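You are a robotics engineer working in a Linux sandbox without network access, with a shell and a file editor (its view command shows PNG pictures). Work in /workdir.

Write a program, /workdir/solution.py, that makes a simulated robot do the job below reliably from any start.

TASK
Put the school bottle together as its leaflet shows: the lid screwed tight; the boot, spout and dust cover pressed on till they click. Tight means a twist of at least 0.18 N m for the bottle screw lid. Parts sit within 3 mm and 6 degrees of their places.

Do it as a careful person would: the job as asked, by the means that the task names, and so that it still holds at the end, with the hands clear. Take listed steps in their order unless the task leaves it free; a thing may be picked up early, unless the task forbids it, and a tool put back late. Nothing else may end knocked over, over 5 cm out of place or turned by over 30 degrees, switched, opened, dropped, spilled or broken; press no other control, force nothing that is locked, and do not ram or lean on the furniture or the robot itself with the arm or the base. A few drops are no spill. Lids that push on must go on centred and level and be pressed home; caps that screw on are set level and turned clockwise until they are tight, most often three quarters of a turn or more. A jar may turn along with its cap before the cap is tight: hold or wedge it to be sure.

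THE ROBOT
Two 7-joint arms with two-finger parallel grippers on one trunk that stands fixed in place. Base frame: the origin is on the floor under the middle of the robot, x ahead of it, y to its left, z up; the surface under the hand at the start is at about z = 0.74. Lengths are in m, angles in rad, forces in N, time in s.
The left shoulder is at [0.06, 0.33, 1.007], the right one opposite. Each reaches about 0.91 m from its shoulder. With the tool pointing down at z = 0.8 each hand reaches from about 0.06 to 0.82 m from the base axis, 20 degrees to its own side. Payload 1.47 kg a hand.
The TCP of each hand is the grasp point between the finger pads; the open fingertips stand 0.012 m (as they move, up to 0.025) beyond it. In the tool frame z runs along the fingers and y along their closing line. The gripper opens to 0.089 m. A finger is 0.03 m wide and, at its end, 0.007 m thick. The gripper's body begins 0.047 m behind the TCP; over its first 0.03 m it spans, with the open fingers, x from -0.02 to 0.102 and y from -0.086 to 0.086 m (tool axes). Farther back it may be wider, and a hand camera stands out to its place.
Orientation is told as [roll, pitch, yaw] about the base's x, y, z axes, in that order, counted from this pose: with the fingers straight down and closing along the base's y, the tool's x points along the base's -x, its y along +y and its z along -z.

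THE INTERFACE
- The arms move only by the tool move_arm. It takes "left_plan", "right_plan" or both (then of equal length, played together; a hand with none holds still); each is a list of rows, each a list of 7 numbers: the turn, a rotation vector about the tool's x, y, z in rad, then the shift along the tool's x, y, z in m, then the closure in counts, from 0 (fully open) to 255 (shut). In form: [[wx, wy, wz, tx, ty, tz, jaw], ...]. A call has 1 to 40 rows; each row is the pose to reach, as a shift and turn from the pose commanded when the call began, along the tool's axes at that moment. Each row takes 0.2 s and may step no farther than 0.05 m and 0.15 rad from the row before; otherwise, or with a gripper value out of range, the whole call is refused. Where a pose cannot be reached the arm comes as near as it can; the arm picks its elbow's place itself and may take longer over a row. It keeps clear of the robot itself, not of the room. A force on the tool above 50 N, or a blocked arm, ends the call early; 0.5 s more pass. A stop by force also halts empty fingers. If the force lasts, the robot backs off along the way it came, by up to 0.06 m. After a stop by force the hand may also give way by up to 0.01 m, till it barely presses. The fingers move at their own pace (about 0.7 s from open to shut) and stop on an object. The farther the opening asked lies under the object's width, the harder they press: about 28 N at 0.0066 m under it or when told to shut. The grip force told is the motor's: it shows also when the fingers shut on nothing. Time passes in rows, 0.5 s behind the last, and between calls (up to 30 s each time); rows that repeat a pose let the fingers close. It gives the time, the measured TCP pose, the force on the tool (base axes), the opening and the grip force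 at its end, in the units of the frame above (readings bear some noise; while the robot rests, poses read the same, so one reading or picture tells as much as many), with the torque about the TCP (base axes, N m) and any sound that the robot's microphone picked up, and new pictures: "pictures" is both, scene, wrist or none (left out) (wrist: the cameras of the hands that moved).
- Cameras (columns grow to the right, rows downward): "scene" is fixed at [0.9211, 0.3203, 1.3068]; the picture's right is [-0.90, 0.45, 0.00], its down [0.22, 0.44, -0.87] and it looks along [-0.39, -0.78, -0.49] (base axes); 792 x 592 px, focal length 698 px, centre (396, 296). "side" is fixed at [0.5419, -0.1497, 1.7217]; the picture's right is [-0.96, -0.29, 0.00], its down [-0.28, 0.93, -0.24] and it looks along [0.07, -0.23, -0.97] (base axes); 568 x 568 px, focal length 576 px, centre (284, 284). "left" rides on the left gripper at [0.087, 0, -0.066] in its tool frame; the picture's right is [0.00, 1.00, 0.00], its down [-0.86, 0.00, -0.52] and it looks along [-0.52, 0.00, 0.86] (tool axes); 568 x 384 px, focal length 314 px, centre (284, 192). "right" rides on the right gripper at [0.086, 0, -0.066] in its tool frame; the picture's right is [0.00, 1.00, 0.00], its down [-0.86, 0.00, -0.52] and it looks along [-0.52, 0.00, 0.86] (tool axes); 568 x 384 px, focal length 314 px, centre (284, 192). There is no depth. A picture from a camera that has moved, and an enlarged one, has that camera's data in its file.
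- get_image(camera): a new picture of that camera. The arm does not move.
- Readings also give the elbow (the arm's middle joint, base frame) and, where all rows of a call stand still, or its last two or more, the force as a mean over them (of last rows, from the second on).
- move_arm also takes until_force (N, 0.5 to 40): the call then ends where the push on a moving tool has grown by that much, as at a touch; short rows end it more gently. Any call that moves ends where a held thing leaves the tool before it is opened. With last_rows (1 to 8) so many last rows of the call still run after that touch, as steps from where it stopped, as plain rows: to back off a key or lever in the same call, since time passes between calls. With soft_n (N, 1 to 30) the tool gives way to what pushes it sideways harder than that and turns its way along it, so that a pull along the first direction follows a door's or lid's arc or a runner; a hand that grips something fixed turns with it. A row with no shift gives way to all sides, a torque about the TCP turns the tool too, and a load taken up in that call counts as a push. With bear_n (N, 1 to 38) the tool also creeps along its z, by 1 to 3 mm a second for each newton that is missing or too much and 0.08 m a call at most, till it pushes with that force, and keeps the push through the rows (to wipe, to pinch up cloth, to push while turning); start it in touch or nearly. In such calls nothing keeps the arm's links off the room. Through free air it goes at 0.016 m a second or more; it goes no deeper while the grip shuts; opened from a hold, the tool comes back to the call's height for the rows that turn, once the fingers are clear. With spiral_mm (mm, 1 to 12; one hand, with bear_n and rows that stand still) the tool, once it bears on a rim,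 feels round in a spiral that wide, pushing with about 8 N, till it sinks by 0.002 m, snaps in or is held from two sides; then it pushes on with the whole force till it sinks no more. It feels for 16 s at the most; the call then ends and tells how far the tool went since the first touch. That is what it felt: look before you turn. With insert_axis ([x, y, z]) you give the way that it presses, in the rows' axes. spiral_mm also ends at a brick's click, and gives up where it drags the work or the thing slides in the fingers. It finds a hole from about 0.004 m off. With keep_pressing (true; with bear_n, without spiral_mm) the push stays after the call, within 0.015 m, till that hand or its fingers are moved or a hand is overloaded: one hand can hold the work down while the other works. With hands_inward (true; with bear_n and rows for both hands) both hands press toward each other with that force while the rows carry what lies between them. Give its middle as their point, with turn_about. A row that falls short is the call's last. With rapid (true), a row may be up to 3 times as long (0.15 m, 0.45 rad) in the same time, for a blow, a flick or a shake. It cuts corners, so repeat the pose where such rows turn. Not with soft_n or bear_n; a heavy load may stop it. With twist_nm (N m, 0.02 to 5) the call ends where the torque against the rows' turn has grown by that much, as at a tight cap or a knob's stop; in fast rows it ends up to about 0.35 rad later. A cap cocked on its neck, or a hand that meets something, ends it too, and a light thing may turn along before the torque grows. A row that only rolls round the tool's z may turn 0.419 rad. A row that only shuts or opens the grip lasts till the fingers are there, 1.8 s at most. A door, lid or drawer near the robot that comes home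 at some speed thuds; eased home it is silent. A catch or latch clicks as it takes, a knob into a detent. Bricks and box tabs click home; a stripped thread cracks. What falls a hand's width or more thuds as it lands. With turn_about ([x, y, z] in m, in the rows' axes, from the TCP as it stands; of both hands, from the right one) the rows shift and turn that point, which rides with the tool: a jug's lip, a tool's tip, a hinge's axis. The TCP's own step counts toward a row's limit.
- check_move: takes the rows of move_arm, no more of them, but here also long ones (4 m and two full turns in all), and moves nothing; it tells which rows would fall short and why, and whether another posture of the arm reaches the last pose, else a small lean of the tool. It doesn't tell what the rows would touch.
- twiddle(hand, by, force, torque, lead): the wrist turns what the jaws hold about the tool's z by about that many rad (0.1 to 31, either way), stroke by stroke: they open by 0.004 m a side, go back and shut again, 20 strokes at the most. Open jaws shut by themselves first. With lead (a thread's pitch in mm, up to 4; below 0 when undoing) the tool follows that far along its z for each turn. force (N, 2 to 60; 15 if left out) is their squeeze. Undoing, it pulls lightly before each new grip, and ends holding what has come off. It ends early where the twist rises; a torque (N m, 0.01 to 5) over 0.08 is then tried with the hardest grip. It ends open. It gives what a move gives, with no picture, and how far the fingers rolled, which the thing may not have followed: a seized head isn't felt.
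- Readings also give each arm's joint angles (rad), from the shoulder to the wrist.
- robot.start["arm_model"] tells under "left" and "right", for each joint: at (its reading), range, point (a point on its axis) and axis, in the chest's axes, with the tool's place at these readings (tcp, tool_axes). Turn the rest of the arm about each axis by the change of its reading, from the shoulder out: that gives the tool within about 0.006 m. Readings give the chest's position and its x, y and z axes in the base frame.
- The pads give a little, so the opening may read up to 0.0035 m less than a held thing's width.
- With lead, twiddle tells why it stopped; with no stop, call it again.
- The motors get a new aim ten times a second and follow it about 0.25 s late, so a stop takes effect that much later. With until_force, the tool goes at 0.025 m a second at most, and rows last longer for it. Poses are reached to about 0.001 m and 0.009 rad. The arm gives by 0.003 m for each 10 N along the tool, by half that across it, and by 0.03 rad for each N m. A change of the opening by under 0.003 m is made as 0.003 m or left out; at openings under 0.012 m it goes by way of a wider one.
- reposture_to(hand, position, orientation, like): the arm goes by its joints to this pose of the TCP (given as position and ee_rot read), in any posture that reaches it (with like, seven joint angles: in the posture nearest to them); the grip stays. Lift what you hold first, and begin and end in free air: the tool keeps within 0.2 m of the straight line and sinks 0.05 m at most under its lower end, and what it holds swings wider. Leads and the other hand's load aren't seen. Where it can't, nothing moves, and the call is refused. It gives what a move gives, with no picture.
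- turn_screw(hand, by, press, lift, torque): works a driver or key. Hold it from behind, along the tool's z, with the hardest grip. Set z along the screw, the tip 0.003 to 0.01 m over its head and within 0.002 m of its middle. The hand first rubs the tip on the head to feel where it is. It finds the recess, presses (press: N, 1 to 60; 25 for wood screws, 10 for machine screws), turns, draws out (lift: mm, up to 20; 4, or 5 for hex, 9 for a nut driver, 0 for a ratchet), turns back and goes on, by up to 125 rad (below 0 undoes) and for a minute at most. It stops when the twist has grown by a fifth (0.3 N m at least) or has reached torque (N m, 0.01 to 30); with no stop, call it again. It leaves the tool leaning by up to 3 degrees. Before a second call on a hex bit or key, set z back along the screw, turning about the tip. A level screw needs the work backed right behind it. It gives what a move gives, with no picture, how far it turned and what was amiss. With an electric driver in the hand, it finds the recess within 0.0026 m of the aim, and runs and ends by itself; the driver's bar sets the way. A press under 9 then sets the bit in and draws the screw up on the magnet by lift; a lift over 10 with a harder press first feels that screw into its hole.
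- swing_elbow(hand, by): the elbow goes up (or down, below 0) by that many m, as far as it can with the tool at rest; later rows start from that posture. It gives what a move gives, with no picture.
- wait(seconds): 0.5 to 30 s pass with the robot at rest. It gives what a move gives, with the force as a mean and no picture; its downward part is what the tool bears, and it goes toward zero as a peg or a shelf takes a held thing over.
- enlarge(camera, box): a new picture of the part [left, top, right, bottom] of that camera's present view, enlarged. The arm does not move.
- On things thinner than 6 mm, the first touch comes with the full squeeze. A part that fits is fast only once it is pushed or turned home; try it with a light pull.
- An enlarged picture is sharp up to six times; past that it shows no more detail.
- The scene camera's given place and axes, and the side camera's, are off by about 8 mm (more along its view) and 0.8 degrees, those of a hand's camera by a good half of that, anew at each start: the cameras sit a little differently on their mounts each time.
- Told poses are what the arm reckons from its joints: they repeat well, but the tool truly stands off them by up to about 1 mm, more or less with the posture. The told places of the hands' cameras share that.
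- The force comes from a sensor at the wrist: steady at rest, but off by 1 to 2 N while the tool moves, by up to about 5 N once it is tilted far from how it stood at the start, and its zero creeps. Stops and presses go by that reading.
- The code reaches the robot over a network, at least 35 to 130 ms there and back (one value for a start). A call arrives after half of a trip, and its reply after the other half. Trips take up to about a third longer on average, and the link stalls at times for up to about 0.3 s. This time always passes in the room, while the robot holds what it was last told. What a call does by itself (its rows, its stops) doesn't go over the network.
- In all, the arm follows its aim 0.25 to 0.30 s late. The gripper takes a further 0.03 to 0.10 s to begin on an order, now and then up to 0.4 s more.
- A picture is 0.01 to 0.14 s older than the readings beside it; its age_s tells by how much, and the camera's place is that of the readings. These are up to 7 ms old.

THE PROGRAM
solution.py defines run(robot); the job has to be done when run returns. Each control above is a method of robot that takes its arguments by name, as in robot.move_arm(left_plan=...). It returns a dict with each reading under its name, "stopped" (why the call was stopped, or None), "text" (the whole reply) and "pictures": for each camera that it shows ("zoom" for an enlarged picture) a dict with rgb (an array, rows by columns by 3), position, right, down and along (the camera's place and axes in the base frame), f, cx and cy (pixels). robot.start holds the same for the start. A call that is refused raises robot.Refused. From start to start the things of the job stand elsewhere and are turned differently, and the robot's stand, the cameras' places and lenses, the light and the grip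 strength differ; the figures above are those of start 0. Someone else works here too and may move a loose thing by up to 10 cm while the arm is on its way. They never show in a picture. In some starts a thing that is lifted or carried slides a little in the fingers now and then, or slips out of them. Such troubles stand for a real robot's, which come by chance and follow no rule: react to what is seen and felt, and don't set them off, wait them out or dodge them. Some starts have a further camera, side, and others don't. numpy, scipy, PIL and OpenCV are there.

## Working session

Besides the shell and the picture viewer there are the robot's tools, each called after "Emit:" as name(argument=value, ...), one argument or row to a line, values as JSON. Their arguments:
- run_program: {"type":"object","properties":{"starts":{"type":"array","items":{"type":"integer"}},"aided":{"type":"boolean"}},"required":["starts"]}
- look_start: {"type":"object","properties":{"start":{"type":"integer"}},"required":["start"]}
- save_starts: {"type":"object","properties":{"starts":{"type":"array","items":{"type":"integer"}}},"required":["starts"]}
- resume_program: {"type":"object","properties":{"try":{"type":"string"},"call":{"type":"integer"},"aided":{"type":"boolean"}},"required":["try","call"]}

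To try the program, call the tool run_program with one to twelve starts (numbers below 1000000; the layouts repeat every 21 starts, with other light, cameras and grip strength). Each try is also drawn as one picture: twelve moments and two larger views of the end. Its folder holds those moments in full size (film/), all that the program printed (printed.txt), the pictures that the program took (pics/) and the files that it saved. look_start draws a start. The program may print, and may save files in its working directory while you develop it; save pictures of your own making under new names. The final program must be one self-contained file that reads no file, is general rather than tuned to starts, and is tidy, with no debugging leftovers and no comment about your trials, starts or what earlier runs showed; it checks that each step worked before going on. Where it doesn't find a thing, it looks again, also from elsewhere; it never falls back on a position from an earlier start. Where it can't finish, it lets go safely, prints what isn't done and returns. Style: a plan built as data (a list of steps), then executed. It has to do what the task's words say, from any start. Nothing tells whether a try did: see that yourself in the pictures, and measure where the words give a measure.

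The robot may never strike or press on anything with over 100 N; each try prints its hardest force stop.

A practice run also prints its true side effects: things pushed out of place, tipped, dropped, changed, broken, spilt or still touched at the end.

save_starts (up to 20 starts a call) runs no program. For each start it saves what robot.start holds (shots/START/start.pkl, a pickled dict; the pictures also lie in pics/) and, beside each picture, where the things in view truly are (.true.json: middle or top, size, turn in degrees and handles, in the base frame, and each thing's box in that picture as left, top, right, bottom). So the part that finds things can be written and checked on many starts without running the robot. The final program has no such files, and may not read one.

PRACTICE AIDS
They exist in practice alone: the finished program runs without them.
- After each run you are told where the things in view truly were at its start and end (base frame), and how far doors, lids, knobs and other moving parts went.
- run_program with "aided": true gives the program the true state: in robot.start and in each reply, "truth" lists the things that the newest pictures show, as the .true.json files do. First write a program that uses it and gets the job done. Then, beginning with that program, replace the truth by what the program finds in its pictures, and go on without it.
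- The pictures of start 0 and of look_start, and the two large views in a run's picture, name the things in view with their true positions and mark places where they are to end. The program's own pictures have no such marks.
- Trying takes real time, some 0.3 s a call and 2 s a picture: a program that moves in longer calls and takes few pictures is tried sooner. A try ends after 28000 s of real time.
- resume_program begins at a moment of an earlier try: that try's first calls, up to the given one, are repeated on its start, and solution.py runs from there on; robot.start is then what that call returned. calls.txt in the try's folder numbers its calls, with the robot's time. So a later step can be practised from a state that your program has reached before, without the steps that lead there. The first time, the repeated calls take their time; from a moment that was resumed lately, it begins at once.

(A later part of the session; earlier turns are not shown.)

```bash
cd /workdir; ls; wc -l src/*; cat dev/build.sh; diff -rq src dev/src_058
```

```text
dev
pics
runs
shots
solution.py
src
start0
    7 src/00_head.py
  202 src/10_geo.py
   99 src/20_parts.py
  343 src/30_view.py
  174 src/40_arm.py
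  209 src/50_bench.py
  646 src/60_job.py
 1680 total
#!/bin/bash
# build.sh | build.sh final | build.sh RUN CALL [step text]
cd /workdir
if [ "$1" = final ]; then cat src/*.py | grep -vE '^\s*log\(' > solution.py; else cat src/*.py dev/hook.py > solution.py; fi
if [ -n "$2" ]; then python - "$@" >> solution.py <<'F'
import sys,glob,pickle,zlib,base64
s=pickle.load(open(glob.glob('runs/%s*/states.pkl'%sys.argv[1])[0],'rb'))[int(sys.argv[2])]
if len(sys.argv)>3: s['text']=sys.argv[3]
s['start']['pictures']['right']['rgb']=s['start']['pictures']['right']['rgb']*0
print('\nimport zlib,base64\n_RESUME=_pk.loads(zlib.decompress(base64.b64decode(%r)))'%base64.b64encode(zlib.compress(pickle.dumps(s))))
F
fi
python -c "import ast;ast.parse(open('solution.py').read())" && wc -lc solution.py
Files src/10_geo.py and dev/src_058/10_geo.py differ
Files src/20_parts.py and dev/src_058/20_parts.py differ
Files src/40_arm.py and dev/src_058/40_arm.py differ
Files src/60_job.py and dev/src_058/60_job.py differ
```

```bash
cd /workdir; dev/build.sh final; cat src/00_head.py src/10_geo.py src/20_parts.py
```

```text
 1650 81480 solution.py
"""Puts the school bottle together as its leaflet shows.

The right hand does the work, guided by its own camera: each part has a model, which is found by its colour and
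then fitted to the edges in a close picture. The left hand holds the bottle while the lid is screwed on.
PLAN, at the end, lists the steps. A step that finds something amiss raises Retry; the hands are then emptied,
the table is looked over anew and the step is begun again.
"""
import copy
import itertools
import re
from dataclasses import dataclass
from functools import cached_property, lru_cache, partial

import cv2
import numpy as np
from scipy.ndimage import map_coordinates
from scipy.spatial.transform import Rotation

MM = 0.001
UP = np.array([0.0, 0.0, 1.0])


# ---------------------------------------------------------------- geometry

def unit(v):
    return v / np.maximum(np.linalg.norm(v, axis=-1, keepdims=True), 1e-12)


def turn(vector):
    return Rotation.from_rotvec(vector).as_matrix()


def turn_vector(matrix):
    return Rotation.from_matrix(matrix).as_rotvec()


def turn_between(a, b):
    """The shortest rotation that takes direction a to direction b."""
    axis = np.cross(a, b)
    return turn(unit(axis) * np.arctan2(np.linalg.norm(axis), a @ b))


def heading(angle):
    return np.array([np.cos(angle), np.sin(angle), 0.0])


def bearing(v):
    return np.arctan2(v[1], v[0])


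def flat(v):
    return v * np.array([1.0, 1.0, 0.0])


def ramp(x, low, high):
    return np.clip((x - low) / (high - low), 0, 1)


def wrap(angle):
    return (angle + np.pi) % (2 * np.pi) - np.pi


class Pose:
    def __init__(self, p=(0, 0, 0), R=np.eye(3)):
        self.p, self.R = np.array(p, float), np.array(R, float)

    def __mul__(self, other):
        return Pose(self.p + self.R @ other.p, self.R @ other.R)

    def __add__(self, shift):
        return Pose(self.p + shift, self.R)

    def inverse(self):
        return Pose(-self.R.T @ self.p, self.R.T)

    def apply(self, points):
        return np.asarray(points) @ self.R.T + self.p

    def local(self, points):
        return (np.asarray(points) - self.p) @ self.R

    def turned(self, rotation, centre):
        return Pose(centre + rotation @ (self.p - centre), rotation @ self.R)

    @property
    def axis(self):
        return self.R[:, 2]

    @property
    def lean(self):
        return np.arccos(np.clip(self.R[2, 2], -1, 1))


class Lathe:
    """A solid of revolution, from its (radius, height) outline in mm."""

    def __init__(self, outline, creases=(), offset=0.0):
        self.outline = np.array(outline, float) * MM
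        self.creases = creases
        self.centre = np.array([offset * MM, 0.0, 0.0])
        radius, height = self.outline.max(0)
        self.bounds = Box((-radius - MM, radius + MM), (-radius - MM, radius + MM), (-MM, height + MM))

    def moved(self, pose):
        """The solid, carried along by an upright pose."""
        solid = copy.copy(self)
        solid.centre = pose.apply(self.centre)
        return solid

    def hit(self, eye, rays):
        """The multiple of each ray at which it first meets the solid."""
        o = eye - self.centre
        result = self.bounds.hit(o, rays)
        near = np.isfinite(result)
        if not near.any():
            return result
        rays = rays[near]
        a, step = self.outline[:-1], np.diff(self.outline, axis=0)
        nr, nz = step[:, 1], -step[:, 0]
        dx, dy, dz = rays[:, :1], rays[:, 1:2], rays[:, 2:]
        e = nr * a[:, 0] + nz * (a[:, 1] - o[2])
        qa = nr ** 2 * (dx ** 2 + dy ** 2) - (nz * dz) ** 2
        qb = nr ** 2 * (o[0] * dx + o[1] * dy) + e * nz * dz
        qc = nr ** 2 * (o[0] ** 2 + o[1] ** 2) - e ** 2
        level = np.abs(nr) < 1e-9
        first = np.full(len(rays), np.inf)
        with np.errstate(all="ignore"):
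            root = np.sqrt(qb * qb - qa * qc)
            for sign in (-1, 1):
                t = np.where(level, (a[:, 1] - o[2]) / dz, (-qb + sign * root) / qa)
                s = np.where(level, (a[:, 0] - np.hypot(o[0] + t * dx, o[1] + t * dy)) / nz,
                             (o[2] + t * dz - a[:, 1]) / nr)
                first = np.minimum(first, np.where((s >= 0) & (s <= 1) & (t > 0), t, np.inf).min(1))
        result[near] = first
        return result

    def lines(self, eye, spacing):
        """Points, tangents and crease flags of the lines that can show as edges."""
        o = eye - self.centre
        found = []
        for k, ((r, z), (dr, dz)) in enumerate(zip(self.outline, np.diff(self.outline, axis=0))):
            if r > 0:
                angles = np.linspace(0, 2 * np.pi, max(12, int(2 * np.pi * r / spacing)), endpoint=False)
                c, s, one = np.cos(angles), np.sin(angles), np.ones_like(angles)
                found.append(np.c_[r * c, r * s, z * one, -s, c, 0 * one, one * (k in self.creases)])
            if abs(dz) > 1e-9:
                graze = (dz * r - dr * (z - o[2])) / (dz * max(np.hypot(o[0], o[1]), 1e-9))
                count = int(np.hypot(dr, dz) / spacing)
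                for sign in (-1, 1) if abs(graze) < 1 and count else ():
                    out = heading(bearing(o) + sign * np.arccos(graze))
                    along = dr * out + dz * UP
                    points = r * out + z * UP + (np.arange(count)[:, None] + 0.5) / count * along
                    found.append(np.c_[points, np.tile(along, (count, 1)), np.zeros(count)])
        found = np.vstack(found)
        return found[:, :3] + self.centre, found[:, 3:6], found[:, 6] > 0

    def surface(self, spacing):
        points = []
        for a, b in zip(self.outline, self.outline[1:]):
            for r, z in np.linspace(a, b, 1 + int(np.linalg.norm(b - a) / spacing), endpoint=False):
                angles = np.linspace(0, 2 * np.pi, max(1, int(2 * np.pi * r / spacing)), endpoint=False)
                points.append(np.c_[r * np.cos(angles), r * np.sin(angles), np.full(len(angles), z)])
        return np.vstack(points) + self.centre


class Squashed:
    """A solid that is narrowed by a ratio along one direction."""

    def __init__(self, solid, direction, ratio):
        self.solid = solid
        self.narrow, self.widen = (np.eye(3) + (k - 1) * np.outer(direction, direction) for k in (ratio, 1 / ratio))

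    def hit(self, eye, rays):
        return self.solid.hit(eye @ self.widen, rays @ self.widen)

    def lines(self, eye, spacing):
        points, tangents, creases = self.solid.lines(eye @ self.widen, spacing)
        return points @ self.narrow, tangents @ self.narrow, creases


class Box:
    def __init__(self, x, y, z):
        self.low, self.high = np.sort(np.array([x, y, z], float), axis=1).T

    def hit(self, eye, rays):
        with np.errstate(all="ignore"):
            a, b = (self.low - eye) / rays, (self.high - eye) / rays
        enter, leave = np.minimum(a, b).max(1), np.maximum(a, b).min(1)
        return np.where((enter < leave) & (enter > 0), enter, np.inf)

    def distance(self, points):
        gap = np.maximum(self.low - points, points - self.high)
        return np.linalg.norm(np.maximum(gap, 0), axis=-1) + np.minimum(gap.max(-1), 0)

    def surface(self, spacing):
        ticks = [np.linspace(a, b, 2 + int((b - a) / spacing)) for a, b in zip(self.low, self.high)]
        points = np.array(list(itertools.product(*ticks)))
        return points[self.distance(points) > -1e-9]


def first_hit(bodies, eye, rays):
    """The multiple of each ray at which it first meets one of the (solids, pose) bodies."""
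    first = np.full(len(rays), np.inf)
    for solids, pose in bodies:
        for solid in solids:
            first = np.minimum(first, solid.hit(pose.local(eye), rays @ pose.R))
    return first


# ---------------------------------------------------------------- the parts

@dataclass(eq=False)
class Part:
    """A part of the bottle. Its frame has z along its axis and the origin in the middle of its foot."""
    name: str
    solids: list
    hue: float          # degrees; None for white
    width: float = 0.0  # where the fingers take it
    tip: float = 0.0    # height of the fingertips over its foot
    leans: tuple = ()   # degrees at which it can rest when it has fallen over
    waist: float = 0.0  # the height at which the fingers take it when it has fallen over
    entry: float = 0.0  # height of its foot over the table where it could first touch the parts before it
    seat: float = 0.0   # the same once it is home
    play: float = 0.0   # how far it can shift sideways once it is home
    short: float = 0.0  # how far over its seat it rests till it is pressed or screwed
    rim: float = 0.0    # the opening at which the fingertips can push on it
    ledge: float = 0.0  # the height over its foot at which they do, if not at its top
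    give: float = 0.0   # how far it squashes in the grip

    def __post_init__(self):
        self.members, self.firm = {self: Pose()}, self.solids
        self.cloud = np.vstack([solid.surface(4 * MM) for solid in self.solids])
        self.height = self.cloud[:, 2].max()
        self.middle = self.height / 2 * UP
        self.size = np.linalg.norm(self.cloud - self.middle, axis=1).max()

    def girth(self, height):
        return 2 * self.cloud[np.abs(self.cloud[:, 2] - height) < 3 * MM, 0].max()

    def spins(self, lean, count):
        """The turns about the upright at which the part looks different when it rests at a lean."""
        return np.arange(count) * 2 * np.pi / count if len(self.solids) > 1 or 0.1 < lean < 3 else [0.0]

    def plus(self, part, pose):
        """This part with another one on it, as one body. Only its firm solids tell where it is."""
        added = [solid.moved(pose) for solid in part.solids]
        both = Part("assembled bottle", self.solids + added, BOTTLE.hue, width=0.0498, tip=0.112)
        both.members, both.under = {**self.members, part: pose}, self
        both.firm = self.firm + ([] if part.play > MM else added)
        return both

    def gripped(self, across, opening):
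        """The part as it looks between fingers that close along its direction `across`."""
        part = copy.copy(self)
        if self.give:
            part.solids = part.firm = [Squashed(solid, across, opening / self.width) for solid in self.solids]
        return part

    def resting(self, lean, spin, place):
        """The pose that touches the level of `place` with its middle over it."""
        R = turn(spin * UP) @ turn([0, lean, 0])
        return Pose(place - flat(R @ self.middle) - (self.cloud @ R[2]).min() * UP, R)


def ring(inner, outer, height, bevel, offset=0.0):
    return Lathe([(inner + bevel, 0), (outer - bevel, 0), (outer, bevel), (outer, height - bevel),
                  (outer - bevel, height), (inner + bevel, height), (inner, height - bevel),
                  (inner, bevel), (inner + bevel, 0)], (3, 6), offset)


BOOT = Part("boot",
            [Lathe([(0, 0), (29.4, 0), (31, 1.9), (30.9, 29.5), (30.4, 29.9), (28.4, 29.9), (27.3, 29.3),
                    (27.3, 4), (0, 4)], creases=(5,))],
            hue=272, width=0.062, tip=0.005, leans=(90, 180), waist=0.015, give=0.014)
BOTTLE = Part("bottle",
              [Lathe([(0, 0), (25, 0), (27, 3.2), (27, 70.3), (25, 70.3), (24.9, 120.5), (20.8, 125.9),
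                      (16.6, 125.9), (16.6, 135.2), (18.7, 136), (18.7, 146), (18, 147), (16.1, 147),
                      (16.1, 120), (0, 120)], creases=(12,))],
              hue=184, width=0.0374, tip=0.128, leans=(90,), waist=0.095,
              entry=0.030, seat=0.004, short=0.0012, rim=0.0374, ledge=0.1259)
BAND = Part("grip band", [ring(25.4, 29.3, 21.8, 0.8)],
            hue=56, width=0.0586, tip=0.012, leans=(90,), waist=0.011,
            entry=0.151, seat=0.0743, play=0.0005, rim=0.052)
LOOP = Part("carry loop", [ring(19.4, 24.5, 7.6, 0.6), ring(10, 14.5, 7.6, 0.6, offset=34)],
            hue=33, width=0.049, tip=0.002, entry=0.151, seat=0.1299, play=0.0028, rim=0.04)
BASKET = Part("fruit basket",
              [Lathe([(0, 0), (12.7, 0), (14.46, 2.1), (14.46, 59.4), (18.4, 59.4), (18.4, 62.5), (11.4, 62.5),
                      (11.4, 2), (0, 2)], creases=(6,))],
              hue=132, width=0.0368, tip=0.0555, leans=(86, 180), waist=0.03,
              entry=0.151, seat=0.0916, play=0.0016, rim=0.02)
LID = Part("lid",
           [Lathe([(20, 0), (23.5, 0), (23.9, 0.5), (23.9, 15.8), (23, 16.6), (14.8, 16.6), (14.8, 21), (14, 21.9),
                   (7.9, 21.9), (7.9, 28.4), (7, 29.3), (4.9, 29.3), (4.9, 14), (20, 14), (20, 0)], creases=(0, 11))],
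           hue=216, width=0.0478, tip=0.004, leans=(90, 142, 180), waist=0.01,
           entry=0.154, seat=0.140, short=0.006, rim=0.0405, ledge=0.0166)
SPOUT = Part("spout",
             [Lathe([(8.9, 0), (12, 0), (12, 10.6), (7.5, 14.2), (7.5, 21.6), (6.6, 23), (2.9, 23), (2.9, 8.5),
                     (8.9, 8.5), (8.9, 0)], creases=(0, 6))],
             hue=None, width=0.024, tip=0.003, leans=(90, 109, 180), waist=0.007,
             entry=0.1693, seat=0.162, short=0.0016)
COVER = Part("dust cover",
             [Lathe([(0, 30), (16.1, 30), (16.1, 0), (18.7, 0), (18.7, 27), (17.2, 31.5), (10, 33.3), (0, 33.4)],
                    creases=(2, 3, 5))],
             hue=322, width=0.0374, tip=0.012, leans=(90, 180), waist=0.017,
             entry=0.185, seat=0.157, short=0.001, give=0.003)
PARTS = [BOOT, BOTTLE, BAND, LOOP, BASKET, LID, COVER, SPOUT]
```

```bash
cd /workdir; cat src/30_view.py
```

```text
# ---------------------------------------------------------------- pictures

# How far a fit may shift (m) and turn (rad) a part.
ON_TABLE = (0.01, 0.01, 1e-5, 1e-4, 1e-4, 0.3)
ON_BOTTLE = (0.005, 0.005, 0.005, 0.1, 0.1, 0.3)
STILL_IN_HAND = (0.0003, 0.001, 1e-5, 0.01, 1e-4, 0.1)
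SLID_IN_HAND = (0.005, 0.001, 0.005, 0.02, 0.2, 0.2)


def chroma(logs):
    r, g, b = np.moveaxis(logs, -1, 0)
    return r - (g + b) / 2 + 0.866j * (g - b)


class Camera:
    """What is learnt about a camera: how it sits on its mount, and its colour cast."""
    WOOD = 0.21 + 0.10j

    def __init__(self, name):
        self.name, self.mount, self.cast = name, np.zeros(6), 0j

    def balance(self, views):
        """Take the cast from the table, which fills most of the views."""
        colours = np.concatenate([chroma(np.log(view.smooth[::4, ::4] + 8)).ravel() for view in views])
        usual = self.WOOD
        for radius in (0.2, 0.15, 0.12):
            near = colours[np.abs(colours - usual) < radius]
            usual = near.mean() if len(near) else usual
        self.cast = usual - self.WOOD


class View:
    """A picture with its camera's place, and the bodies that ride in front of the camera."""

    def __init__(self, picture, camera, screens=()):
        self.rgb = np.asarray(picture["rgb"])
        self.smooth = cv2.GaussianBlur(self.rgb.astype(np.float32), (0, 0), 0.8)
        self.told = Pose(picture["position"], np.array([picture[k] for k in ("right", "down", "along")]).T)
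        self.f, self.centre = picture["f"], np.array([picture["cx"], picture["cy"]]) - 0.5
        self.size = np.array(self.rgb.shape[1::-1])
        self.camera, self.screens, self.colours = camera, list(screens), {}

    @property
    def pose(self):
        return self.told * Pose(self.camera.mount[:3], turn(self.camera.mount[3:]))

    def project(self, points):
        q = self.pose.local(points)
        return self.centre + self.f * q[..., :2] / np.maximum(q[..., 2:], 1e-4)

    def rays(self, pixels):
        xy = (np.atleast_2d(pixels) - self.centre) / self.f
        return np.c_[xy, np.ones(len(xy))] @ self.pose.R.T

    def on_level(self, pixels, z):
        eye, rays = self.pose.p, self.rays(pixels)
        return eye + rays * ((z - eye[2]) / np.minimum(rays[:, 2:], -1e-3))

    def scale(self, point):
        """Pixels per metre at a point."""
        return self.f / max(self.pose.local(point)[2], 0.01)

    def contains(self, pixels, margin=0):
        return np.all((pixels >= margin) & (pixels <= self.size - 1 - margin), axis=-1)

    def sees(self, points, screens=()):
        eye = self.pose.p
        return self.contains(self.project(points), 2) & (first_hit([*self.screens, *screens], eye, points - eye) > 0.99)

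    @cached_property
    def tones(self):
        """The hue (degrees) and saturation of each pixel."""
        colour = chroma(np.log(self.smooth + 8)) - self.camera.cast
        return np.angle(colour, deg=True), np.abs(colour)

    @cached_property
    def wood(self):
        hue, saturation = self.tones
        return (hue > -10) & (hue < 55) & (saturation > 0.06) & (self.smooth.max(2) > 45)

    @cached_property
    def table(self):
        return self.wood & (self.tones[1] < 0.48)

    @cached_property
    def against_table(self):
        """How much brighter, warmer and yellower each pixel is than the table around it."""
        logs = np.log(self.smooth + 8)
        usual = np.median(logs[self.table] if self.table.any() else logs.reshape(-1, 3), axis=0)
        small = cv2.resize(np.where(self.table[..., None], logs, usual), None, fx=0.25, fy=0.25)
        ground = cv2.medianBlur((small * 45).astype(np.uint8), 21).astype(np.float32) / 45
        r, g, b = (logs - cv2.resize(ground, tuple(self.size))).transpose(2, 0, 1)
        return g, r - b, g - b

    @cached_property
    def glare(self):
        """How much each pixel looks like a face that the light has bleached."""
        return (ramp(self.against_table[0], 0.15, 0.3) * ramp(self.tones[1], 0.4, 0.25)).astype(np.float32)

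    def colour(self, part):
        """How much each pixel has the colour of the part, from 0 to 1."""
        if part not in self.colours:
            hue, saturation = self.tones
            bright, warm, yellow = self.against_table
            if part.hue is None:
                like = ramp(0.15 * bright - warm, 0.1, 0.2) * ramp(saturation, 0.22, 0.14) * ramp(bright, -0.9, -0.6)
            else:
                like = ramp(np.abs(np.degrees(wrap(np.radians(hue - part.hue)))), 26, 14) * ramp(saturation, 0.06, 0.16)
                if 0 < part.hue < 90:
                    clipped = ramp(self.smooth[..., 0], 240, 250) * ramp(np.abs(hue - 52), 22, 14)
                    like = np.maximum(like * ramp(bright + 1.1 * warm, 0.18, 0.36),
                                      clipped * ramp(yellow, 0.03, 0.07) * ramp(bright, 0.03, 0.1))
            self.colours[part] = like.astype(np.float32)
        return self.colours[part]


def match(view, part, pose, reach, screens=()):
    """Slide the part's silhouette over its colour: best shift in px, score and the share in sight."""
    eye, middle = view.pose.p, pose.apply(part.middle)
    corners = view.project(pose.apply(part.cloud))
    low, high = corners.min(0), corners.max(0)
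    if np.any(high < 0) or np.any(low > view.size) or np.any(high - low > 3 * view.size):
        return np.zeros(2), 0.0, 0.0
    cell = max(1.0, np.sqrt(np.prod(high - low)) / 36)
    slack = 1 + int(reach * view.scale(middle) / cell)
    grid = np.stack(np.meshgrid(*(np.arange(a - (slack + 4) * cell, b + (slack + 5) * cell, cell)
                                  for a, b in zip(low, high))), -1)
    core = grid[slack:-slack, slack:-slack]
    depths = np.array([first_hit([(member.solids, pose * place)], eye, view.rays(core.reshape(-1, 2)))
                       for member, place in part.members.items()]).reshape(-1, *core.shape[:2])
    inside = np.isfinite(depths.min(0)).astype(np.float32)
    around = cv2.dilate(inside, cv2.getStructuringElement(cv2.MORPH_ELLIPSE, (7, 7))) - inside
    depth = first_hit([*view.screens, *screens], eye, view.rays(grid.reshape(-1, 2))).reshape(grid.shape[:2])
    clear = (view.contains(grid) & (depth > view.pose.local(middle)[2])).astype(np.float32)

    def sampled(image):
        return clear * cv2.remap(image, grid.astype(np.float32), None, cv2.INTER_LINEAR)

    def mean(images, masks):
        total = sum(cv2.matchTemplate(image, mask, cv2.TM_CCORR) for image, mask in zip(images, masks))
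        return total / max(np.sum(masks), 1)

    masks = [inside * (depths.argmin(0) == k) for k in range(len(depths))]
    likes = [sampled(view.colour(member)) for member in part.members]
    glares = np.maximum(likes, 0.8 * sampled(view.glare))
    share = mean([clear], [inside])
    filled = np.minimum(mean(glares, masks), 5 * mean(likes, masks)) / np.maximum(share, 0.4)
    score = filled - mean([glares.max(0)], [around]) / np.maximum(mean([clear], [around]), 0.4)
    row, column = np.unravel_index(score.argmax(), score.shape)
    return (np.array([column, row]) - slack) * cell, score[row, column], share[row, column]


def slide_to_match(view, part, pose, reach, screens=()):
    """Shift a pose on the level until its silhouette covers the part's colour."""
    score = 0.0
    for span in (reach, reach / 3):
        middle = pose.apply(part.middle)
        shift, score, _ = match(view, part, pose, span, screens)
        pose = pose + (view.on_level(view.project(middle) + shift, middle[2])[0] - middle)
    return pose, score


def coverage(view, part, pose, screens=(), least=0.15):
    """The share of what should show of a part that has its colour; None if less than `least` of it is in sight."""
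    eye, facing, likes, glares = view.pose.p, 0, [], []
    for member, place in part.members.items():
        points = (pose * place).apply(member.cloud)
        points = points[first_hit([(part.solids, pose)], eye, points - eye) > 0.99]
        column, row = view.project(points[view.sees(points, screens)]).round().astype(int).T
        facing += len(points)
        likes.extend(view.colour(member)[row, column])
        glares.extend(view.glare[row, column])
    if len(likes) <= least * facing:
        return None
    return min(np.maximum(likes, glares).mean(), 5 * np.mean(likes))


def blobs(view, part, level):
    """The places on the table of patches that have the part's colour and about its size."""
    mask = np.max([view.colour(member) for member in part.members], axis=0) > 0.5
    mask = cv2.morphologyEx(mask.astype(np.uint8), cv2.MORPH_CLOSE, np.ones((3, 3)))
    _, _, stats, centres = cv2.connectedComponentsWithStats(mask)
    found = []
    for (left, top, width, height, area), centre in zip(stats[1:], centres[1:]):
        if area >= 12:
            place = view.on_level(centre, level + part.middle[2])[0]
            size = part.size * view.scale(place)
            if area > 0.12 * size ** 2 and max(width, height) < 3.6 * size and np.linalg.norm(place[:2]) < 1.2:
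                around = view.table[max(0, top - 10):top + height + 10, max(0, left - 10):left + width + 10].mean()
                found.append((around * min(area / size ** 2, 0.5), flat(place) + level * UP))
    return [place for _, place in sorted(found, key=lambda item: -item[0])[:5]]


def candidates(views, part, level, leans, screens=()):
    """Resting poses of a part with how well the views bear out each one's colour, best first."""
    found, tried = [], []
    for view in views:
        for place in blobs(view, part, level):
            if any(np.linalg.norm(place - other) < 8 * MM for other in tried):
                continue
            tried.append(place)
            for lean in leans:
                slid = [slide_to_match(view, part, part.resting(lean, spin, place), part.size, screens)
                        for spin in part.spins(lean, 16)]
                least = max(0.3, max(score for _, score in slid) - 0.1)
                for pose in (pose for pose, score in slid if score > least):
                    scores, shares = np.array([match(other, part, pose, 8 * MM, screens)[1:] for other in views]).T
                    weights = ramp(shares, 0.3, 0.8)
                    found.append((pose, scores @ weights / (weights.sum() + 0.4)))
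    return sorted(found, key=lambda item: -item[1])


def find(views, part, level, leans, screens=()):
    """The resting pose that suits the part's colour and edges best, and a score from 0 to 1."""
    best = None, 0.0
    for pose, score in candidates(views, part, level, leans, screens)[:5]:
        pose, support = fit(views, part, pose, ON_TABLE, reach=4 * MM, screens=screens)
        best = max(best, (pose, np.sqrt(max(score, 0) * support)), key=lambda item: item[1])
    return best


def tell_lie(views, closes, part, place, screens):
    """Try every way that a part can rest near a place: the pose whose edges the close views support best."""
    fits = []
    for lean in np.radians([0, *part.leans]):
        for spin in part.spins(lean, 12):
            pose = part.resting(lean, spin, place)
            pose.p = np.median([slide_to_match(view, part, pose, 0.015, screens)[0].p for view in views], axis=0)
            fits.append(fit(views, part, pose, ON_TABLE, reach=4 * MM, screens=screens))
    lies = []
    for pose, _ in sorted(fits, key=lambda item: -item[1])[:8]:
        supports = [fit([close], part, pose, ON_TABLE, reach=1.5 * MM, screens=screens)[1] for close in closes]
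        lies.append((pose, sum(supports) / max(len(closes), 2)))
    log("  lies", *["%d/%d:%.2f" % (np.degrees(q.lean), np.degrees(bearing(q.axis)), s) for q, s in lies])
    return max(lies, key=lambda item: item[1] + 0.05 * (item[0].lean < 0.2))


def contour(view, part, pose, screens):
    """The visible edge points of a part, and how a shift of each moves it across its edge (px per m)."""
    camera, body = view.pose, [(part.solids, pose)]
    lines = [solid.lines(pose.local(camera.p), max(0.7 * MM, 1.5 / view.scale(pose.p))) for solid in part.firm]
    points, tangents, creases = (np.concatenate(column) for column in zip(*lines))
    points = pose.apply(points)
    rays = points - camera.p
    across = unit(np.cross(rays, tangents @ pose.R.T))
    one, other = (first_hit(body, camera.p, rays + sign * 2e-5 * across) for sign in (1, -1))
    near, far = np.minimum(one, other), np.maximum(one, other)
    keep = (near < 1.03) & ((far > 1.03) | creases & (near > 0.995))
    points, rays, across = points[keep], rays[keep], (across * np.where(one > other, 1, -1)[:, None])[keep]
    backed = creases[keep] | (far[keep] >= first_hit(screens, camera.p, rays))
    in_picture = (across @ camera.R)[:, :2]
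    length = np.linalg.norm(in_picture, axis=1, keepdims=True)
    gradient = across / length * view.f / (rays @ camera.axis)[:, None]
    keep = backed & view.sees(points, screens) & view.sees(points + 0.5 * MM * across, screens)
    return points[keep], (in_picture / length)[keep], gradient[keep]


def measure_edges(view, part, pose, reach, screens=()):
    """For each contour point, the offset in px of the picture's edge, and a weight."""
    points, normals, gradient = contour(view, part, pose, screens)
    reach = max(1.5, reach * view.scale(pose.apply(part.middle)))
    ticks = np.arange(-np.ceil(reach) - 2, np.ceil(reach) + 2.1, 0.5)
    xy = view.project(points)[:, None] + normals[:, None] * ticks[:, None]
    values = np.stack([map_coordinates(view.smooth[..., c], [xy[..., 1], xy[..., 0]], order=1, mode="nearest")
                       for c in range(3)], -1)
    change, ticks = np.linalg.norm(values[:, 2:] - values[:, :-2], axis=2), ticks[1:-1]
    best = np.clip((change * np.exp(-0.5 * (ticks / reach) ** 2)).argmax(1), 2, len(ticks) - 3)
    near = np.take_along_axis(change, best[:, None] + np.arange(-2, 3), 1)
    peak = near - near.min(1, keepdims=True) + 1e-6
    offset = ticks[best] + 0.5 * (peak @ np.arange(-2, 3)) / peak.sum(1)
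    return points, gradient, offset, np.clip((near[:, 2] - 4) / 8, 0, 1)


def robust_solve(rows, values, weights, noise, prior, spread):
    """Least squares that discounts outliers, pulled toward `prior` with the given spreads."""
    x = np.zeros(len(prior))
    for _ in range(6):
        w = weights / (1 + ((values - rows @ x) / noise) ** 2) ** 2
        x = np.linalg.solve(rows.T @ (rows * w[:, None]) + np.diag(spread ** -2.0),
                            rows.T @ (w * values) + prior * spread ** -2.0)
    return x


def fit(views, part, pose, spread, axes=np.eye(3), reach=2 * MM, screens=()):
    """Fit a part's edges. `spread` bounds three shifts and three turns along `axes`.

    Returns the pose and the share of the visible contour that an edge supports.
    """
    total, spread, support = np.zeros(6), np.array(spread, float), 0.0
    if len(part.members) > 1:
        spread[5] = 1e-5    # the firm solids of an assembly are round, so they cannot tell its turn
    for span in np.geomspace(reach, 0.3 * MM, 6).repeat(2):
        centre, rows, values, weights, noise, close = pose.apply(part.middle), [], [], [], [], []
        for view in views:
            points, gradient, offset, weight = measure_edges(view, part, pose, span, screens)
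            rows.append(np.c_[gradient @ axes, np.cross(points - centre, gradient) @ axes])
            values.append(offset)
            weights.append(0.2 * weight)
            noise.append(np.full(len(offset), max(1.0, span * view.scale(centre))))
            close.append(weight * (np.abs(offset) < max(0.8, 0.3 * MM * view.scale(centre))))
        if sum(map(len, values)) < 12:
            return pose, 0.0
        step = robust_solve(*map(np.concatenate, (rows, values, weights, noise)), -total, spread)
        total += step
        pose = pose.turned(turn(axes @ step[3:]), centre) + axes @ step[:3]
        support = np.concatenate(close).mean()
    return pose, support


def fit_either(view, part, pose, narrow, wide, axes=np.eye(3), start=None, screens=()):
    """The narrow fit, unless the picture bears out the wide one clearly better."""
    first = fit([view], part, pose, narrow, axes, 1.5 * MM + part.play, screens)
    second = fit([view], part, start or pose, wide, axes, 1.5 * MM, screens)
    log("  either", *[x for q, s in (first, second) for x in ((q.p - pose.p) @ axes * 1e3, np.degrees(np.cross(pose.axis, q.axis)) @ axes, s)])
    return second if second[1] > first[1] + 0.1 else first


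def calibrate(views, poses, shift, twist):
    """Refine the mounts of the cameras together with the places of the parts that they all show."""
    cameras, parts = list(dict.fromkeys(view.camera for view in views)), list(poses)
    first, before = 6 * len(cameras), np.concatenate([camera.mount for camera in cameras])
    spread = np.array(([shift] * 3 + [twist] * 3) * len(cameras) + [0.01, 0.01, 0.3] * len(parts))
    for span in np.geomspace(shift, shift / 8, 6).repeat(2):
        rows, values, weights, noise = [], [], [], []
        for view, (k, part) in itertools.product(views, enumerate(parts)):
            pose, camera, c, p = poses[part], view.pose, 6 * cameras.index(view.camera), first + 3 * k
            screens = [(other.solids, poses[other]) for other in parts if other is not part]
            points, gradient, offset, weight = measure_edges(view, part, pose, span, screens)
            block = np.zeros((len(points), len(spread)))
            block[:, c:c + 6] = -np.c_[gradient @ camera.R, np.cross(points - camera.p, gradient) @ camera.R]
            block[:, p:p + 3] = np.c_[gradient[:, :2], np.cross(points - pose.p, gradient)[:, 2]]
            rows.append(block)
            values.append(offset)
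            weights.append(0.2 * weight)
            noise.append(np.full(len(offset), max(1.0, span * view.scale(pose.p))))
        prior = np.r_[before - np.concatenate([camera.mount for camera in cameras]), np.zeros(3 * len(parts))]
        step = robust_solve(*map(np.concatenate, (rows, values, weights, noise)), prior, spread)
        for camera, change in zip(cameras, step[:first].reshape(-1, 6)):
            camera.mount = camera.mount + change
        for part, (dx, dy, spin) in zip(parts, step[first:].reshape(-1, 3)):
            poses[part] = poses[part].turned(turn(spin * UP), poses[part].p) + [dx, dy, 0]
```

```bash
cd /workdir; cat src/40_arm.py src/50_bench.py
```

```text
# ---------------------------------------------------------------- the arms

DOWN = np.diag([-1.0, 1.0, -1.0])
WIDEST = 0.0889     # opening of the gripper
STRETCH = 0.628     # farthest that the wrist is asked to go from the shoulder
SWING = 2.7         # farthest that the last joint is asked to turn from its middle


class Retry(Exception):
    """An attempt went wrong in a way that beginning the step again can mend."""


def tool(yaw, pitch=0.0):
    """Fingers down, or leaning by `pitch` toward the heading `yaw`; the camera is on the other side."""
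    return turn(yaw * UP) @ turn([0, -pitch, 0]) @ DOWN


def fingertip(opening):
    """How far the linkage holds the fingertips beyond the TCP."""
    return np.sqrt(0.055 ** 2 - (0.0355 - (WIDEST - opening) / 2) ** 2) - 0.030


def fingers(opening):
    half, tip = opening / 2, fingertip(opening)
    return [Box((-0.016, 0.016), (side * half, side * (half + thick)), z) for side in (-1, 1)
            for thick, z in ((0.008, (tip - 0.012, tip)), (0.016, (-0.06, tip - 0.012)))]


def hand(opening):
    knuckle = 0.055 + 0.35 * opening
    return fingers(opening) + [Box((-0.02, 0.02), (-knuckle, knuckle), (-0.09, -0.035)),
                               Box((-0.034, 0.034), (-0.052, 0.052), (-0.16, -0.06)),
                               Box((-0.057, -0.03), (-0.019, 0.019), (-0.12, -0.08)),
                               Box((0.07, 0.11), (-0.017, 0.017), (-0.1, -0.058)),
                               Box((0.03, 0.08), (-0.015, 0.015), (-0.125, -0.085)),
                               Box((-0.052, 0.052), (-0.052, 0.052), (-0.29, -0.16))]


@lru_cache
def hand_corners(opening):
    corners = [box.surface(1) for box in hand(opening)]
    return np.vstack(corners[:4]), np.vstack(corners[4:])


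def headroom(pose, opening, level=0.0):
    """How far the hand can sink till it is too near the table. There is none if it leans too much."""
    tips, body = (pose.apply(corners)[:, 2].min() - level for corners in hand_corners(opening))
    return min(tips - MM, body - 0.008) if pose.lean >= np.pi - 1.21 else -1


class Arm:
    def __init__(self, robot, side, sounds):
        self.robot, self.side, self.sounds = robot, side, sounds
        self.opening, self.held = WIDEST, None
        self.shoulder = np.add(robot.start["chest position"], robot.start["arm_model"][side]["point"][1])
        self.read(robot.start)
        self.aim = self.pose
        self.rest = Pose(self.shoulder + [0.33, -0.05, 0.08], tool(0))

    def read(self, reply):
        def reading(name):
            return np.array(reply[f"{self.side}_{name}"], float)

        self.pose = Pose(reading("position"), Rotation.from_euler("xyz", reading("ee_rot")).as_matrix() @ DOWN)
        self.width, self.squeeze = float(reading("gripper_width")), float(reading("gripper_force"))
        self.force, self.moment, self.joints = reading("wrist_force"), reading("moment"), reading("joint angles")
        self.stopped = reply.get("stopped")
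        self.lost_touch = "left the tool" in str(self.stopped)
        self.sounds += re.findall("snap|pop", str(reply.get("heard")))

    def middle_yaw(self, point):
        return bearing(point - self.shoulder) + np.pi

    def angles(self, pose):
        """The yaw, unwrapped as the last joint turns, and the lean as a turn in the yawed frame."""
        lean, middle = turn_between(-UP, pose.axis), self.middle_yaw(pose.p)
        yaw = middle + wrap(bearing(-(lean.T @ pose.R)[:, 0]) - middle)
        return np.r_[yaw, turn(-yaw * UP) @ turn_vector(lean)]

    def swing(self, pose):
        return self.angles(pose)[0] - self.middle_yaw(pose.p)

    def wrist(self, pose):
        flange = pose.p - 0.247 * pose.axis
        return flange + 0.076 * turn_between(-UP, pose.axis) @ unit(flat(self.shoulder - flange))

    def stretch(self, pose):
        return np.linalg.norm(self.wrist(pose) - self.shoulder)

    def reaches(self, pose):
        return 0.22 < self.stretch(pose) < STRETCH and abs(self.swing(pose)) < SWING

    def drawn_in(self, pose):
        """The pose, brought toward the shoulder as far as the arm needs."""
        for _ in range(100):
            if self.stretch(pose) < STRETCH:
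                break
            pose = pose + 0.005 * unit(flat(self.shoulder - pose.p))
        return pose

    def line(self, start, end, step=0.03):
        a, b = self.angles(start), self.angles(end)
        count = int(np.ceil(max(np.linalg.norm(end.p - start.p) / step, np.linalg.norm(b - a) / 0.12, 1)))
        return [Pose(p, turn(angles[0] * UP) @ turn(angles[1:]) @ DOWN)
                for p, angles in zip(np.linspace(start.p, end.p, count + 1), np.linspace(a, b, count + 1))][1:]

    def play(self, poses, loaded=False, **options):
        """One call of move_arm through the poses. Under load they are aims, which the tool stands off."""
        origin, jaw = self.aim if loaded else self.pose, np.clip(255 * (1 - self.opening / WIDEST), 0, 255)
        rows = [np.r_[turn_vector(origin.R.T @ pose.R), origin.local(pose.p), jaw].tolist() for pose in poses]
        self.read(self.robot.move_arm(**{self.side + "_plan": rows}, **options))
        self.aim = self.pose if self.stopped else poses[-1]

    def follow(self, poses, **options):
        """Go through the poses; False if the move was stopped on the way."""
        while poses:
            count = next((k for k, pose in enumerate(poses)
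                          if k == 36 or np.linalg.norm(turn_vector(self.pose.R.T @ pose.R)) > 1.9), len(poses))
            now, poses = poses[:count], poses[count:]
            self.play(now, **options)
            lost_touch = self.lost_touch
            if lost_touch:
                self.play([self.pose] * 3)
            if self.held and self.squeeze < 3:
                raise Retry(f"the {self.held.name} has slipped out of the fingers")
            if lost_touch:
                passed = np.argmin([np.linalg.norm(self.pose.p - pose.p) + 0.2 * np.abs(self.pose.R - pose.R).max()
                                    for pose in now])
                poses = now[passed:] + poses
            elif self.stopped:
                return False
            elif np.linalg.norm(self.pose.p - now[-1].p) > 0.008:
                raise Retry(f"the {self.side} arm fell short")
        return True

    def move(self, target, step=0.03, **options):
        return self.follow(self.line(self.pose, target, step), **options)

    def settle(self, target, within=0.3 * MM):
        for _ in range(3):
            if np.linalg.norm(self.pose.p - target.p) < within:
                break
            self.play(self.line(self.pose, target, 0.01) + [target])

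    def push(self, line, depth):
        """Aim deeper by `depth`, and undo what the load has bent the tool off the upright line through `line`."""
        aim = Pose(self.aim.p + flat(line.p - self.pose.p) - depth * UP,
                   turn(0.7 * turn_vector(line.R @ self.pose.R.T)) @ self.aim.R)
        self.play(self.line(self.aim, aim, 1.2 * MM) + [aim], loaded=True)

    def relax(self):
        """Take the load off where the tool stands."""
        self.play(self.line(self.aim, self.pose, 4 * MM) + [self.pose], loaded=True)

    def untwist(self):
        """If the arm has wound itself up, rise to the height of its rest and go there in its first posture."""
        for _ in range(3):
            if np.abs(self.joints[[2, 4]]).max() < 1.2 and self.joints[5] > 0:
                return
            for _ in range(2):
                self.play(self.line(self.pose, self.pose + max(0, self.rest.p[2] - self.pose.p[2]) * UP))
            try:
                self.read(self.robot.reposture_to(hand=self.side, position=self.rest.p.tolist(), orientation=[0, 0, 0],
                                                  like=list(self.robot.start[self.side + "_joint angles"])))
                self.aim = self.pose
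            except self.robot.Refused:
                self.play(self.line(self.pose, self.rest)[:14])
            log("untwisted", self.joints)

    def grip(self, opening):
        self.opening = np.clip(opening, 0, WIDEST)
        self.play([self.pose])


# ---------------------------------------------------------------- the bench

AHEAD = (0.56, 0, 0)    # from the right shoulder to the middle of the table area that is surveyed


class Bench:
    """Knows where things are, and moves the right hand among them."""

    def __init__(self, robot):
        self.robot, self.sounds = robot, []
        self.right, self.left = Arm(robot, "right", self.sounds), Arm(robot, "left", self.sounds)
        self.camera = Camera("right")
        self.first_view = View(robot.start["pictures"]["right"], self.camera)
        self.hand_from_camera = self.first_view.told.inverse() * self.right.pose
        self.level = 0.74
        self.places = {}
        self.upright = set()
        self.work = None
        self.in_hand = None
        self.clutter = np.zeros((0, 3))

    # ---- seeing

    def bodies(self, *but):
        """What may hide a part: the other parts, and the left hand."""
        bodies = [(part.solids, pose) for part, pose in self.places.items() if part not in but]
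        if self.right.held and self.right.held not in but:
            bodies.append((self.right.held.solids, self.right.pose * self.in_hand))
        return bodies + [(hand(self.left.width), self.left.pose)]

    def place(self, part):
        if part not in self.places:
            raise Retry(f"the {part.name} has not been found")
        return self.places[part]

    def view(self, reply, name):
        view = View(reply["pictures"][name], self.camera)
        view.hand = view.told * self.hand_from_camera
        view.screens.append((fingers(self.right.width), view.hand))
        return view

    def look(self):
        self.right.play([self.right.pose] * 2)
        return self.view(self.robot.get_image(camera="right"), "right")

    def zoom(self, view, part, pose):
        corners = view.project(pose.apply(part.cloud))
        low, high = np.clip([corners.min(0), corners.max(0)], 0, view.size)
        size = view.size * np.clip(((high - low + 0.012 * view.scale(pose.p)) / view.size).max(), 1 / 5, 1)
        corner = np.clip((low + high - size) / 2, 0, view.size - size)
        return self.view(self.robot.enlarge(camera="right", box=[int(v) for v in (*corner, *(corner + size))]), "zoom")

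    def measure(self, view, part, pose, screens):
        """Fit a part that rests near a pose: the pose, the support of its edges, and the close view."""
        starts = [pose, slide_to_match(view, part, pose, 0.012, screens)[0]]
        pose, _ = max((fit([view], part, start, ON_TABLE, reach=3 * MM, screens=screens) for start in starts),
                      key=lambda item: item[1])
        close = self.zoom(view, part, pose)
        return *fit([close], part, pose, ON_TABLE, reach=1.2 * MM, screens=screens), close

    def locate(self, view, part):
        """Measure a part that should be in the view, near its known place."""
        screens = self.bodies(part)
        pose, support, _ = self.measure(view, part, self.place(part), screens)
        share = coverage(view, part, pose, screens)
        log("locate", part, pose, share, support)
        share = 0.4 if share is None else share
        if share < 0.25 or support + share / 4 < 0.45:
            del self.places[part]
            raise Retry(f"the {part.name} is not where it was")
        self.places[part] = pose
        return pose

    def check_places(self, view):
        """Make sure that the loose parts in the view are still where they were."""
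        for part in self.loose():
            if part in self.places:
                share = coverage(view, part, self.places[part], self.bodies(part), least=0.7)
                log("  seen", part, share) if share is not None and share < 0.4 else None
                if share is not None and share < 0.1:
                    raise Retry(f"the {part.name} is not where it was")
        return view

    def look_from(self, point, swing, height):
        """Look at a point of the table from above, with the last joint turned by `swing`."""
        yaw = self.right.middle_yaw(point) + swing
        above = Pose(flat(point) - 0.37 * height * heading(yaw) + (self.level + height) * UP, tool(yaw))
        self.right.opening = WIDEST
        self.travel(self.right.drawn_in(above))
        return self.look()

    def survey_views(self, offset=AHEAD, swings=(-2.6, -1.3, 0.0, 1.4)):
        return [self.look_from(self.right.shoulder + offset, swing, 0.32) for swing in swings]

    def examine(self, part, point):
        """Look closely from three sides at a part that may have fallen over, and find how it lies."""
        self.places.pop(part, None)
        leans, screens, views, closes = np.radians([0, *part.leans]), self.bodies(), [], []
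        for swing in np.array([2.1, 0.0, -2.1]) * (1 if self.right.swing(self.right.pose) > 0 else -1):
            views.append(self.look_from(point, swing, 0.14))
            found = [pose for pose, _ in candidates(views[-1:], part, self.level, leans, screens)
                     if np.linalg.norm(flat(pose.p - point)) < 0.15]
            if found:
                point = found[0].apply(part.middle)
                closes.append(self.zoom(views[-1], part, found[0]))
        pose, support = tell_lie(views, closes, part, flat(point) + self.level * UP, screens)
        log("search", part, pose, np.degrees(bearing(pose.axis)), support)
        if support < 0.45:
            raise Retry(f"the {part.name} is not where it was")
        self.places[part] = pose

    def loose(self):
        """The parts that are still to go on."""
        return [part for part in PARTS if not self.work or part not in self.work.members]

    def search(self, views):
        """Find afresh the work and the loose parts, however they lie, looking from elsewhere for any that is missing.

        Only the parts that have not moved are still known to be upright.
        """
        before, self.places = self.places, {}
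        missing = [self.work] * bool(self.work) + self.loose()
        for elsewhere in (None, (0.6, 0.17, 0), (0.45, -0.17, 0)):
            if elsewhere and missing:
                views += self.survey_views(elsewhere, (1.0, -1.2))
            for part in list(missing):
                self.places.pop(part, None)
                pose, score = find(views, part, self.level, [0.0], self.bodies())
                if score < 0.4 or before and (part not in before or np.linalg.norm(pose.p - before[part].p) > 0.008):
                    self.upright.discard(part)
                if score < 0.7 and part not in self.upright and part is not self.work:
                    fallen = find(views, part, self.level, np.radians(part.leans), self.bodies())
                    pose, score = fallen if fallen[1] > score + 0.05 else (pose, score)
                log("search", part, pose, score)
                if score > 0.4:
                    self.places[part] = pose
                if score > 0.5:
                    missing.remove(part)
        self.map_table(views)

    def map_table(self, views):
        """Mark on a grid how far the bare table reaches round each point, and where unknown things stand on it."""
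        self.cell = 0.005
        x, y = np.meshgrid(np.arange(0.1, 1.05, self.cell), np.arange(-0.9, 0.2, self.cell), indexing="ij")
        self.grid = np.stack([x, y, np.full_like(x, self.level)], -1)
        points = self.grid.reshape(-1, 3)
        seen, table, wood = np.zeros((3, len(points)))
        for view in views:
            sees = view.sees(points, self.bodies())
            column, row = np.clip(view.project(points), 0, view.size - 1).round().astype(int).T
            seen += sees
            table += sees & view.table[row, column]
            wood += sees & view.wood[row, column]
        known = np.zeros(len(points), bool)
        for part, pose in self.places.items():
            known |= np.linalg.norm(flat(points - pose.apply(part.middle)), axis=1) < part.size + 0.008

        def cleaned(mask, *operations):
            mask = mask.reshape(x.shape).astype(np.uint8)
            for operation in operations:
                mask = cv2.morphologyEx(mask, operation, np.ones((3, 3)))
            return mask

        bare = cleaned(known | (table > 0.4 * seen), cv2.MORPH_OPEN, cv2.MORPH_CLOSE)
        self.room = cv2.distanceTransform(bare, cv2.DIST_L2, 5) * self.cell
        border = self.grid[cleaned(~known & (seen > 1) & (wood == 0), cv2.MORPH_CLOSE, cv2.MORPH_OPEN,
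                                   cv2.MORPH_GRADIENT) > 0][::8]
        self.clutter = np.vstack([border + height * UP for height in np.arange(0.01, 0.17, 0.03)])

    # ---- keeping clear

    def obstacles(self, *but):
        clouds = [pose.apply(part.cloud[::2]) for part, pose in self.places.items() if part not in but]
        return np.vstack(clouds + [self.left.pose.apply(box.surface(0.012)) for box in hand(self.left.width)])

    def clearance(self, poses, opening, cloud, load=True):
        """The least gap between the cloud and the hand, with what it holds, at any of the poses."""
        gap, boxes = 0.05, hand(opening)
        for pose in poses:
            near = pose.local(cloud[np.linalg.norm(cloud - (pose.p - 0.07 * pose.axis), axis=1) < 0.28])
            if len(near):
                gap = min(gap, *(box.distance(near).min() for box in boxes))
                for solid in self.right.held.solids if self.right.held and load else ():
                    gap = min(gap, solid.bounds.distance(self.in_hand.local(near) - solid.centre).min())
        return gap

    def travel(self, target):
        """Go up, across and down to a pose, as low as is safe."""
        arm, cloud = self.right, np.vstack([self.obstacles(), self.clutter])
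        opening, best = max(arm.width, arm.opening), None
        wanted = min(0.025, *(self.clearance([end], opening, cloud) - 0.002 for end in (arm.pose, target)))
        for lift in np.arange(0, 0.33, 0.02):
            height = max(arm.pose.p[2], target.p[2]) + lift
            over = [arm.drawn_in(end + (height - end.p[2]) * UP) for end in (arm.pose, target)]
            legs = [arm.line(arm.pose, over[0]), list(map(arm.drawn_in, arm.line(*over))), arm.line(over[1], target)]
            spare = min(self.clearance(legs[1], opening, cloud) - (0.025 if lift else max(wanted, 0.012)),
                        self.clearance(legs[0] + legs[2], opening, cloud) - min(wanted, 0.004))
            if best is None or spare > best[0]:
                best = spare, legs
            if spare >= 0:
                break
        for leg in best[1]:
            gap = arm.pose.inverse() * leg[-1]
            guard = {"until_force": 10} if leg[-1].p[2] < arm.pose.p[2] - 0.004 else {}
            if np.linalg.norm(gap.p) > 1.5 * MM or np.linalg.norm(turn_vector(gap.R)) > 0.015:
                if not arm.follow(leg, **guard):
                    raise Retry("the hand met something on its way")
```

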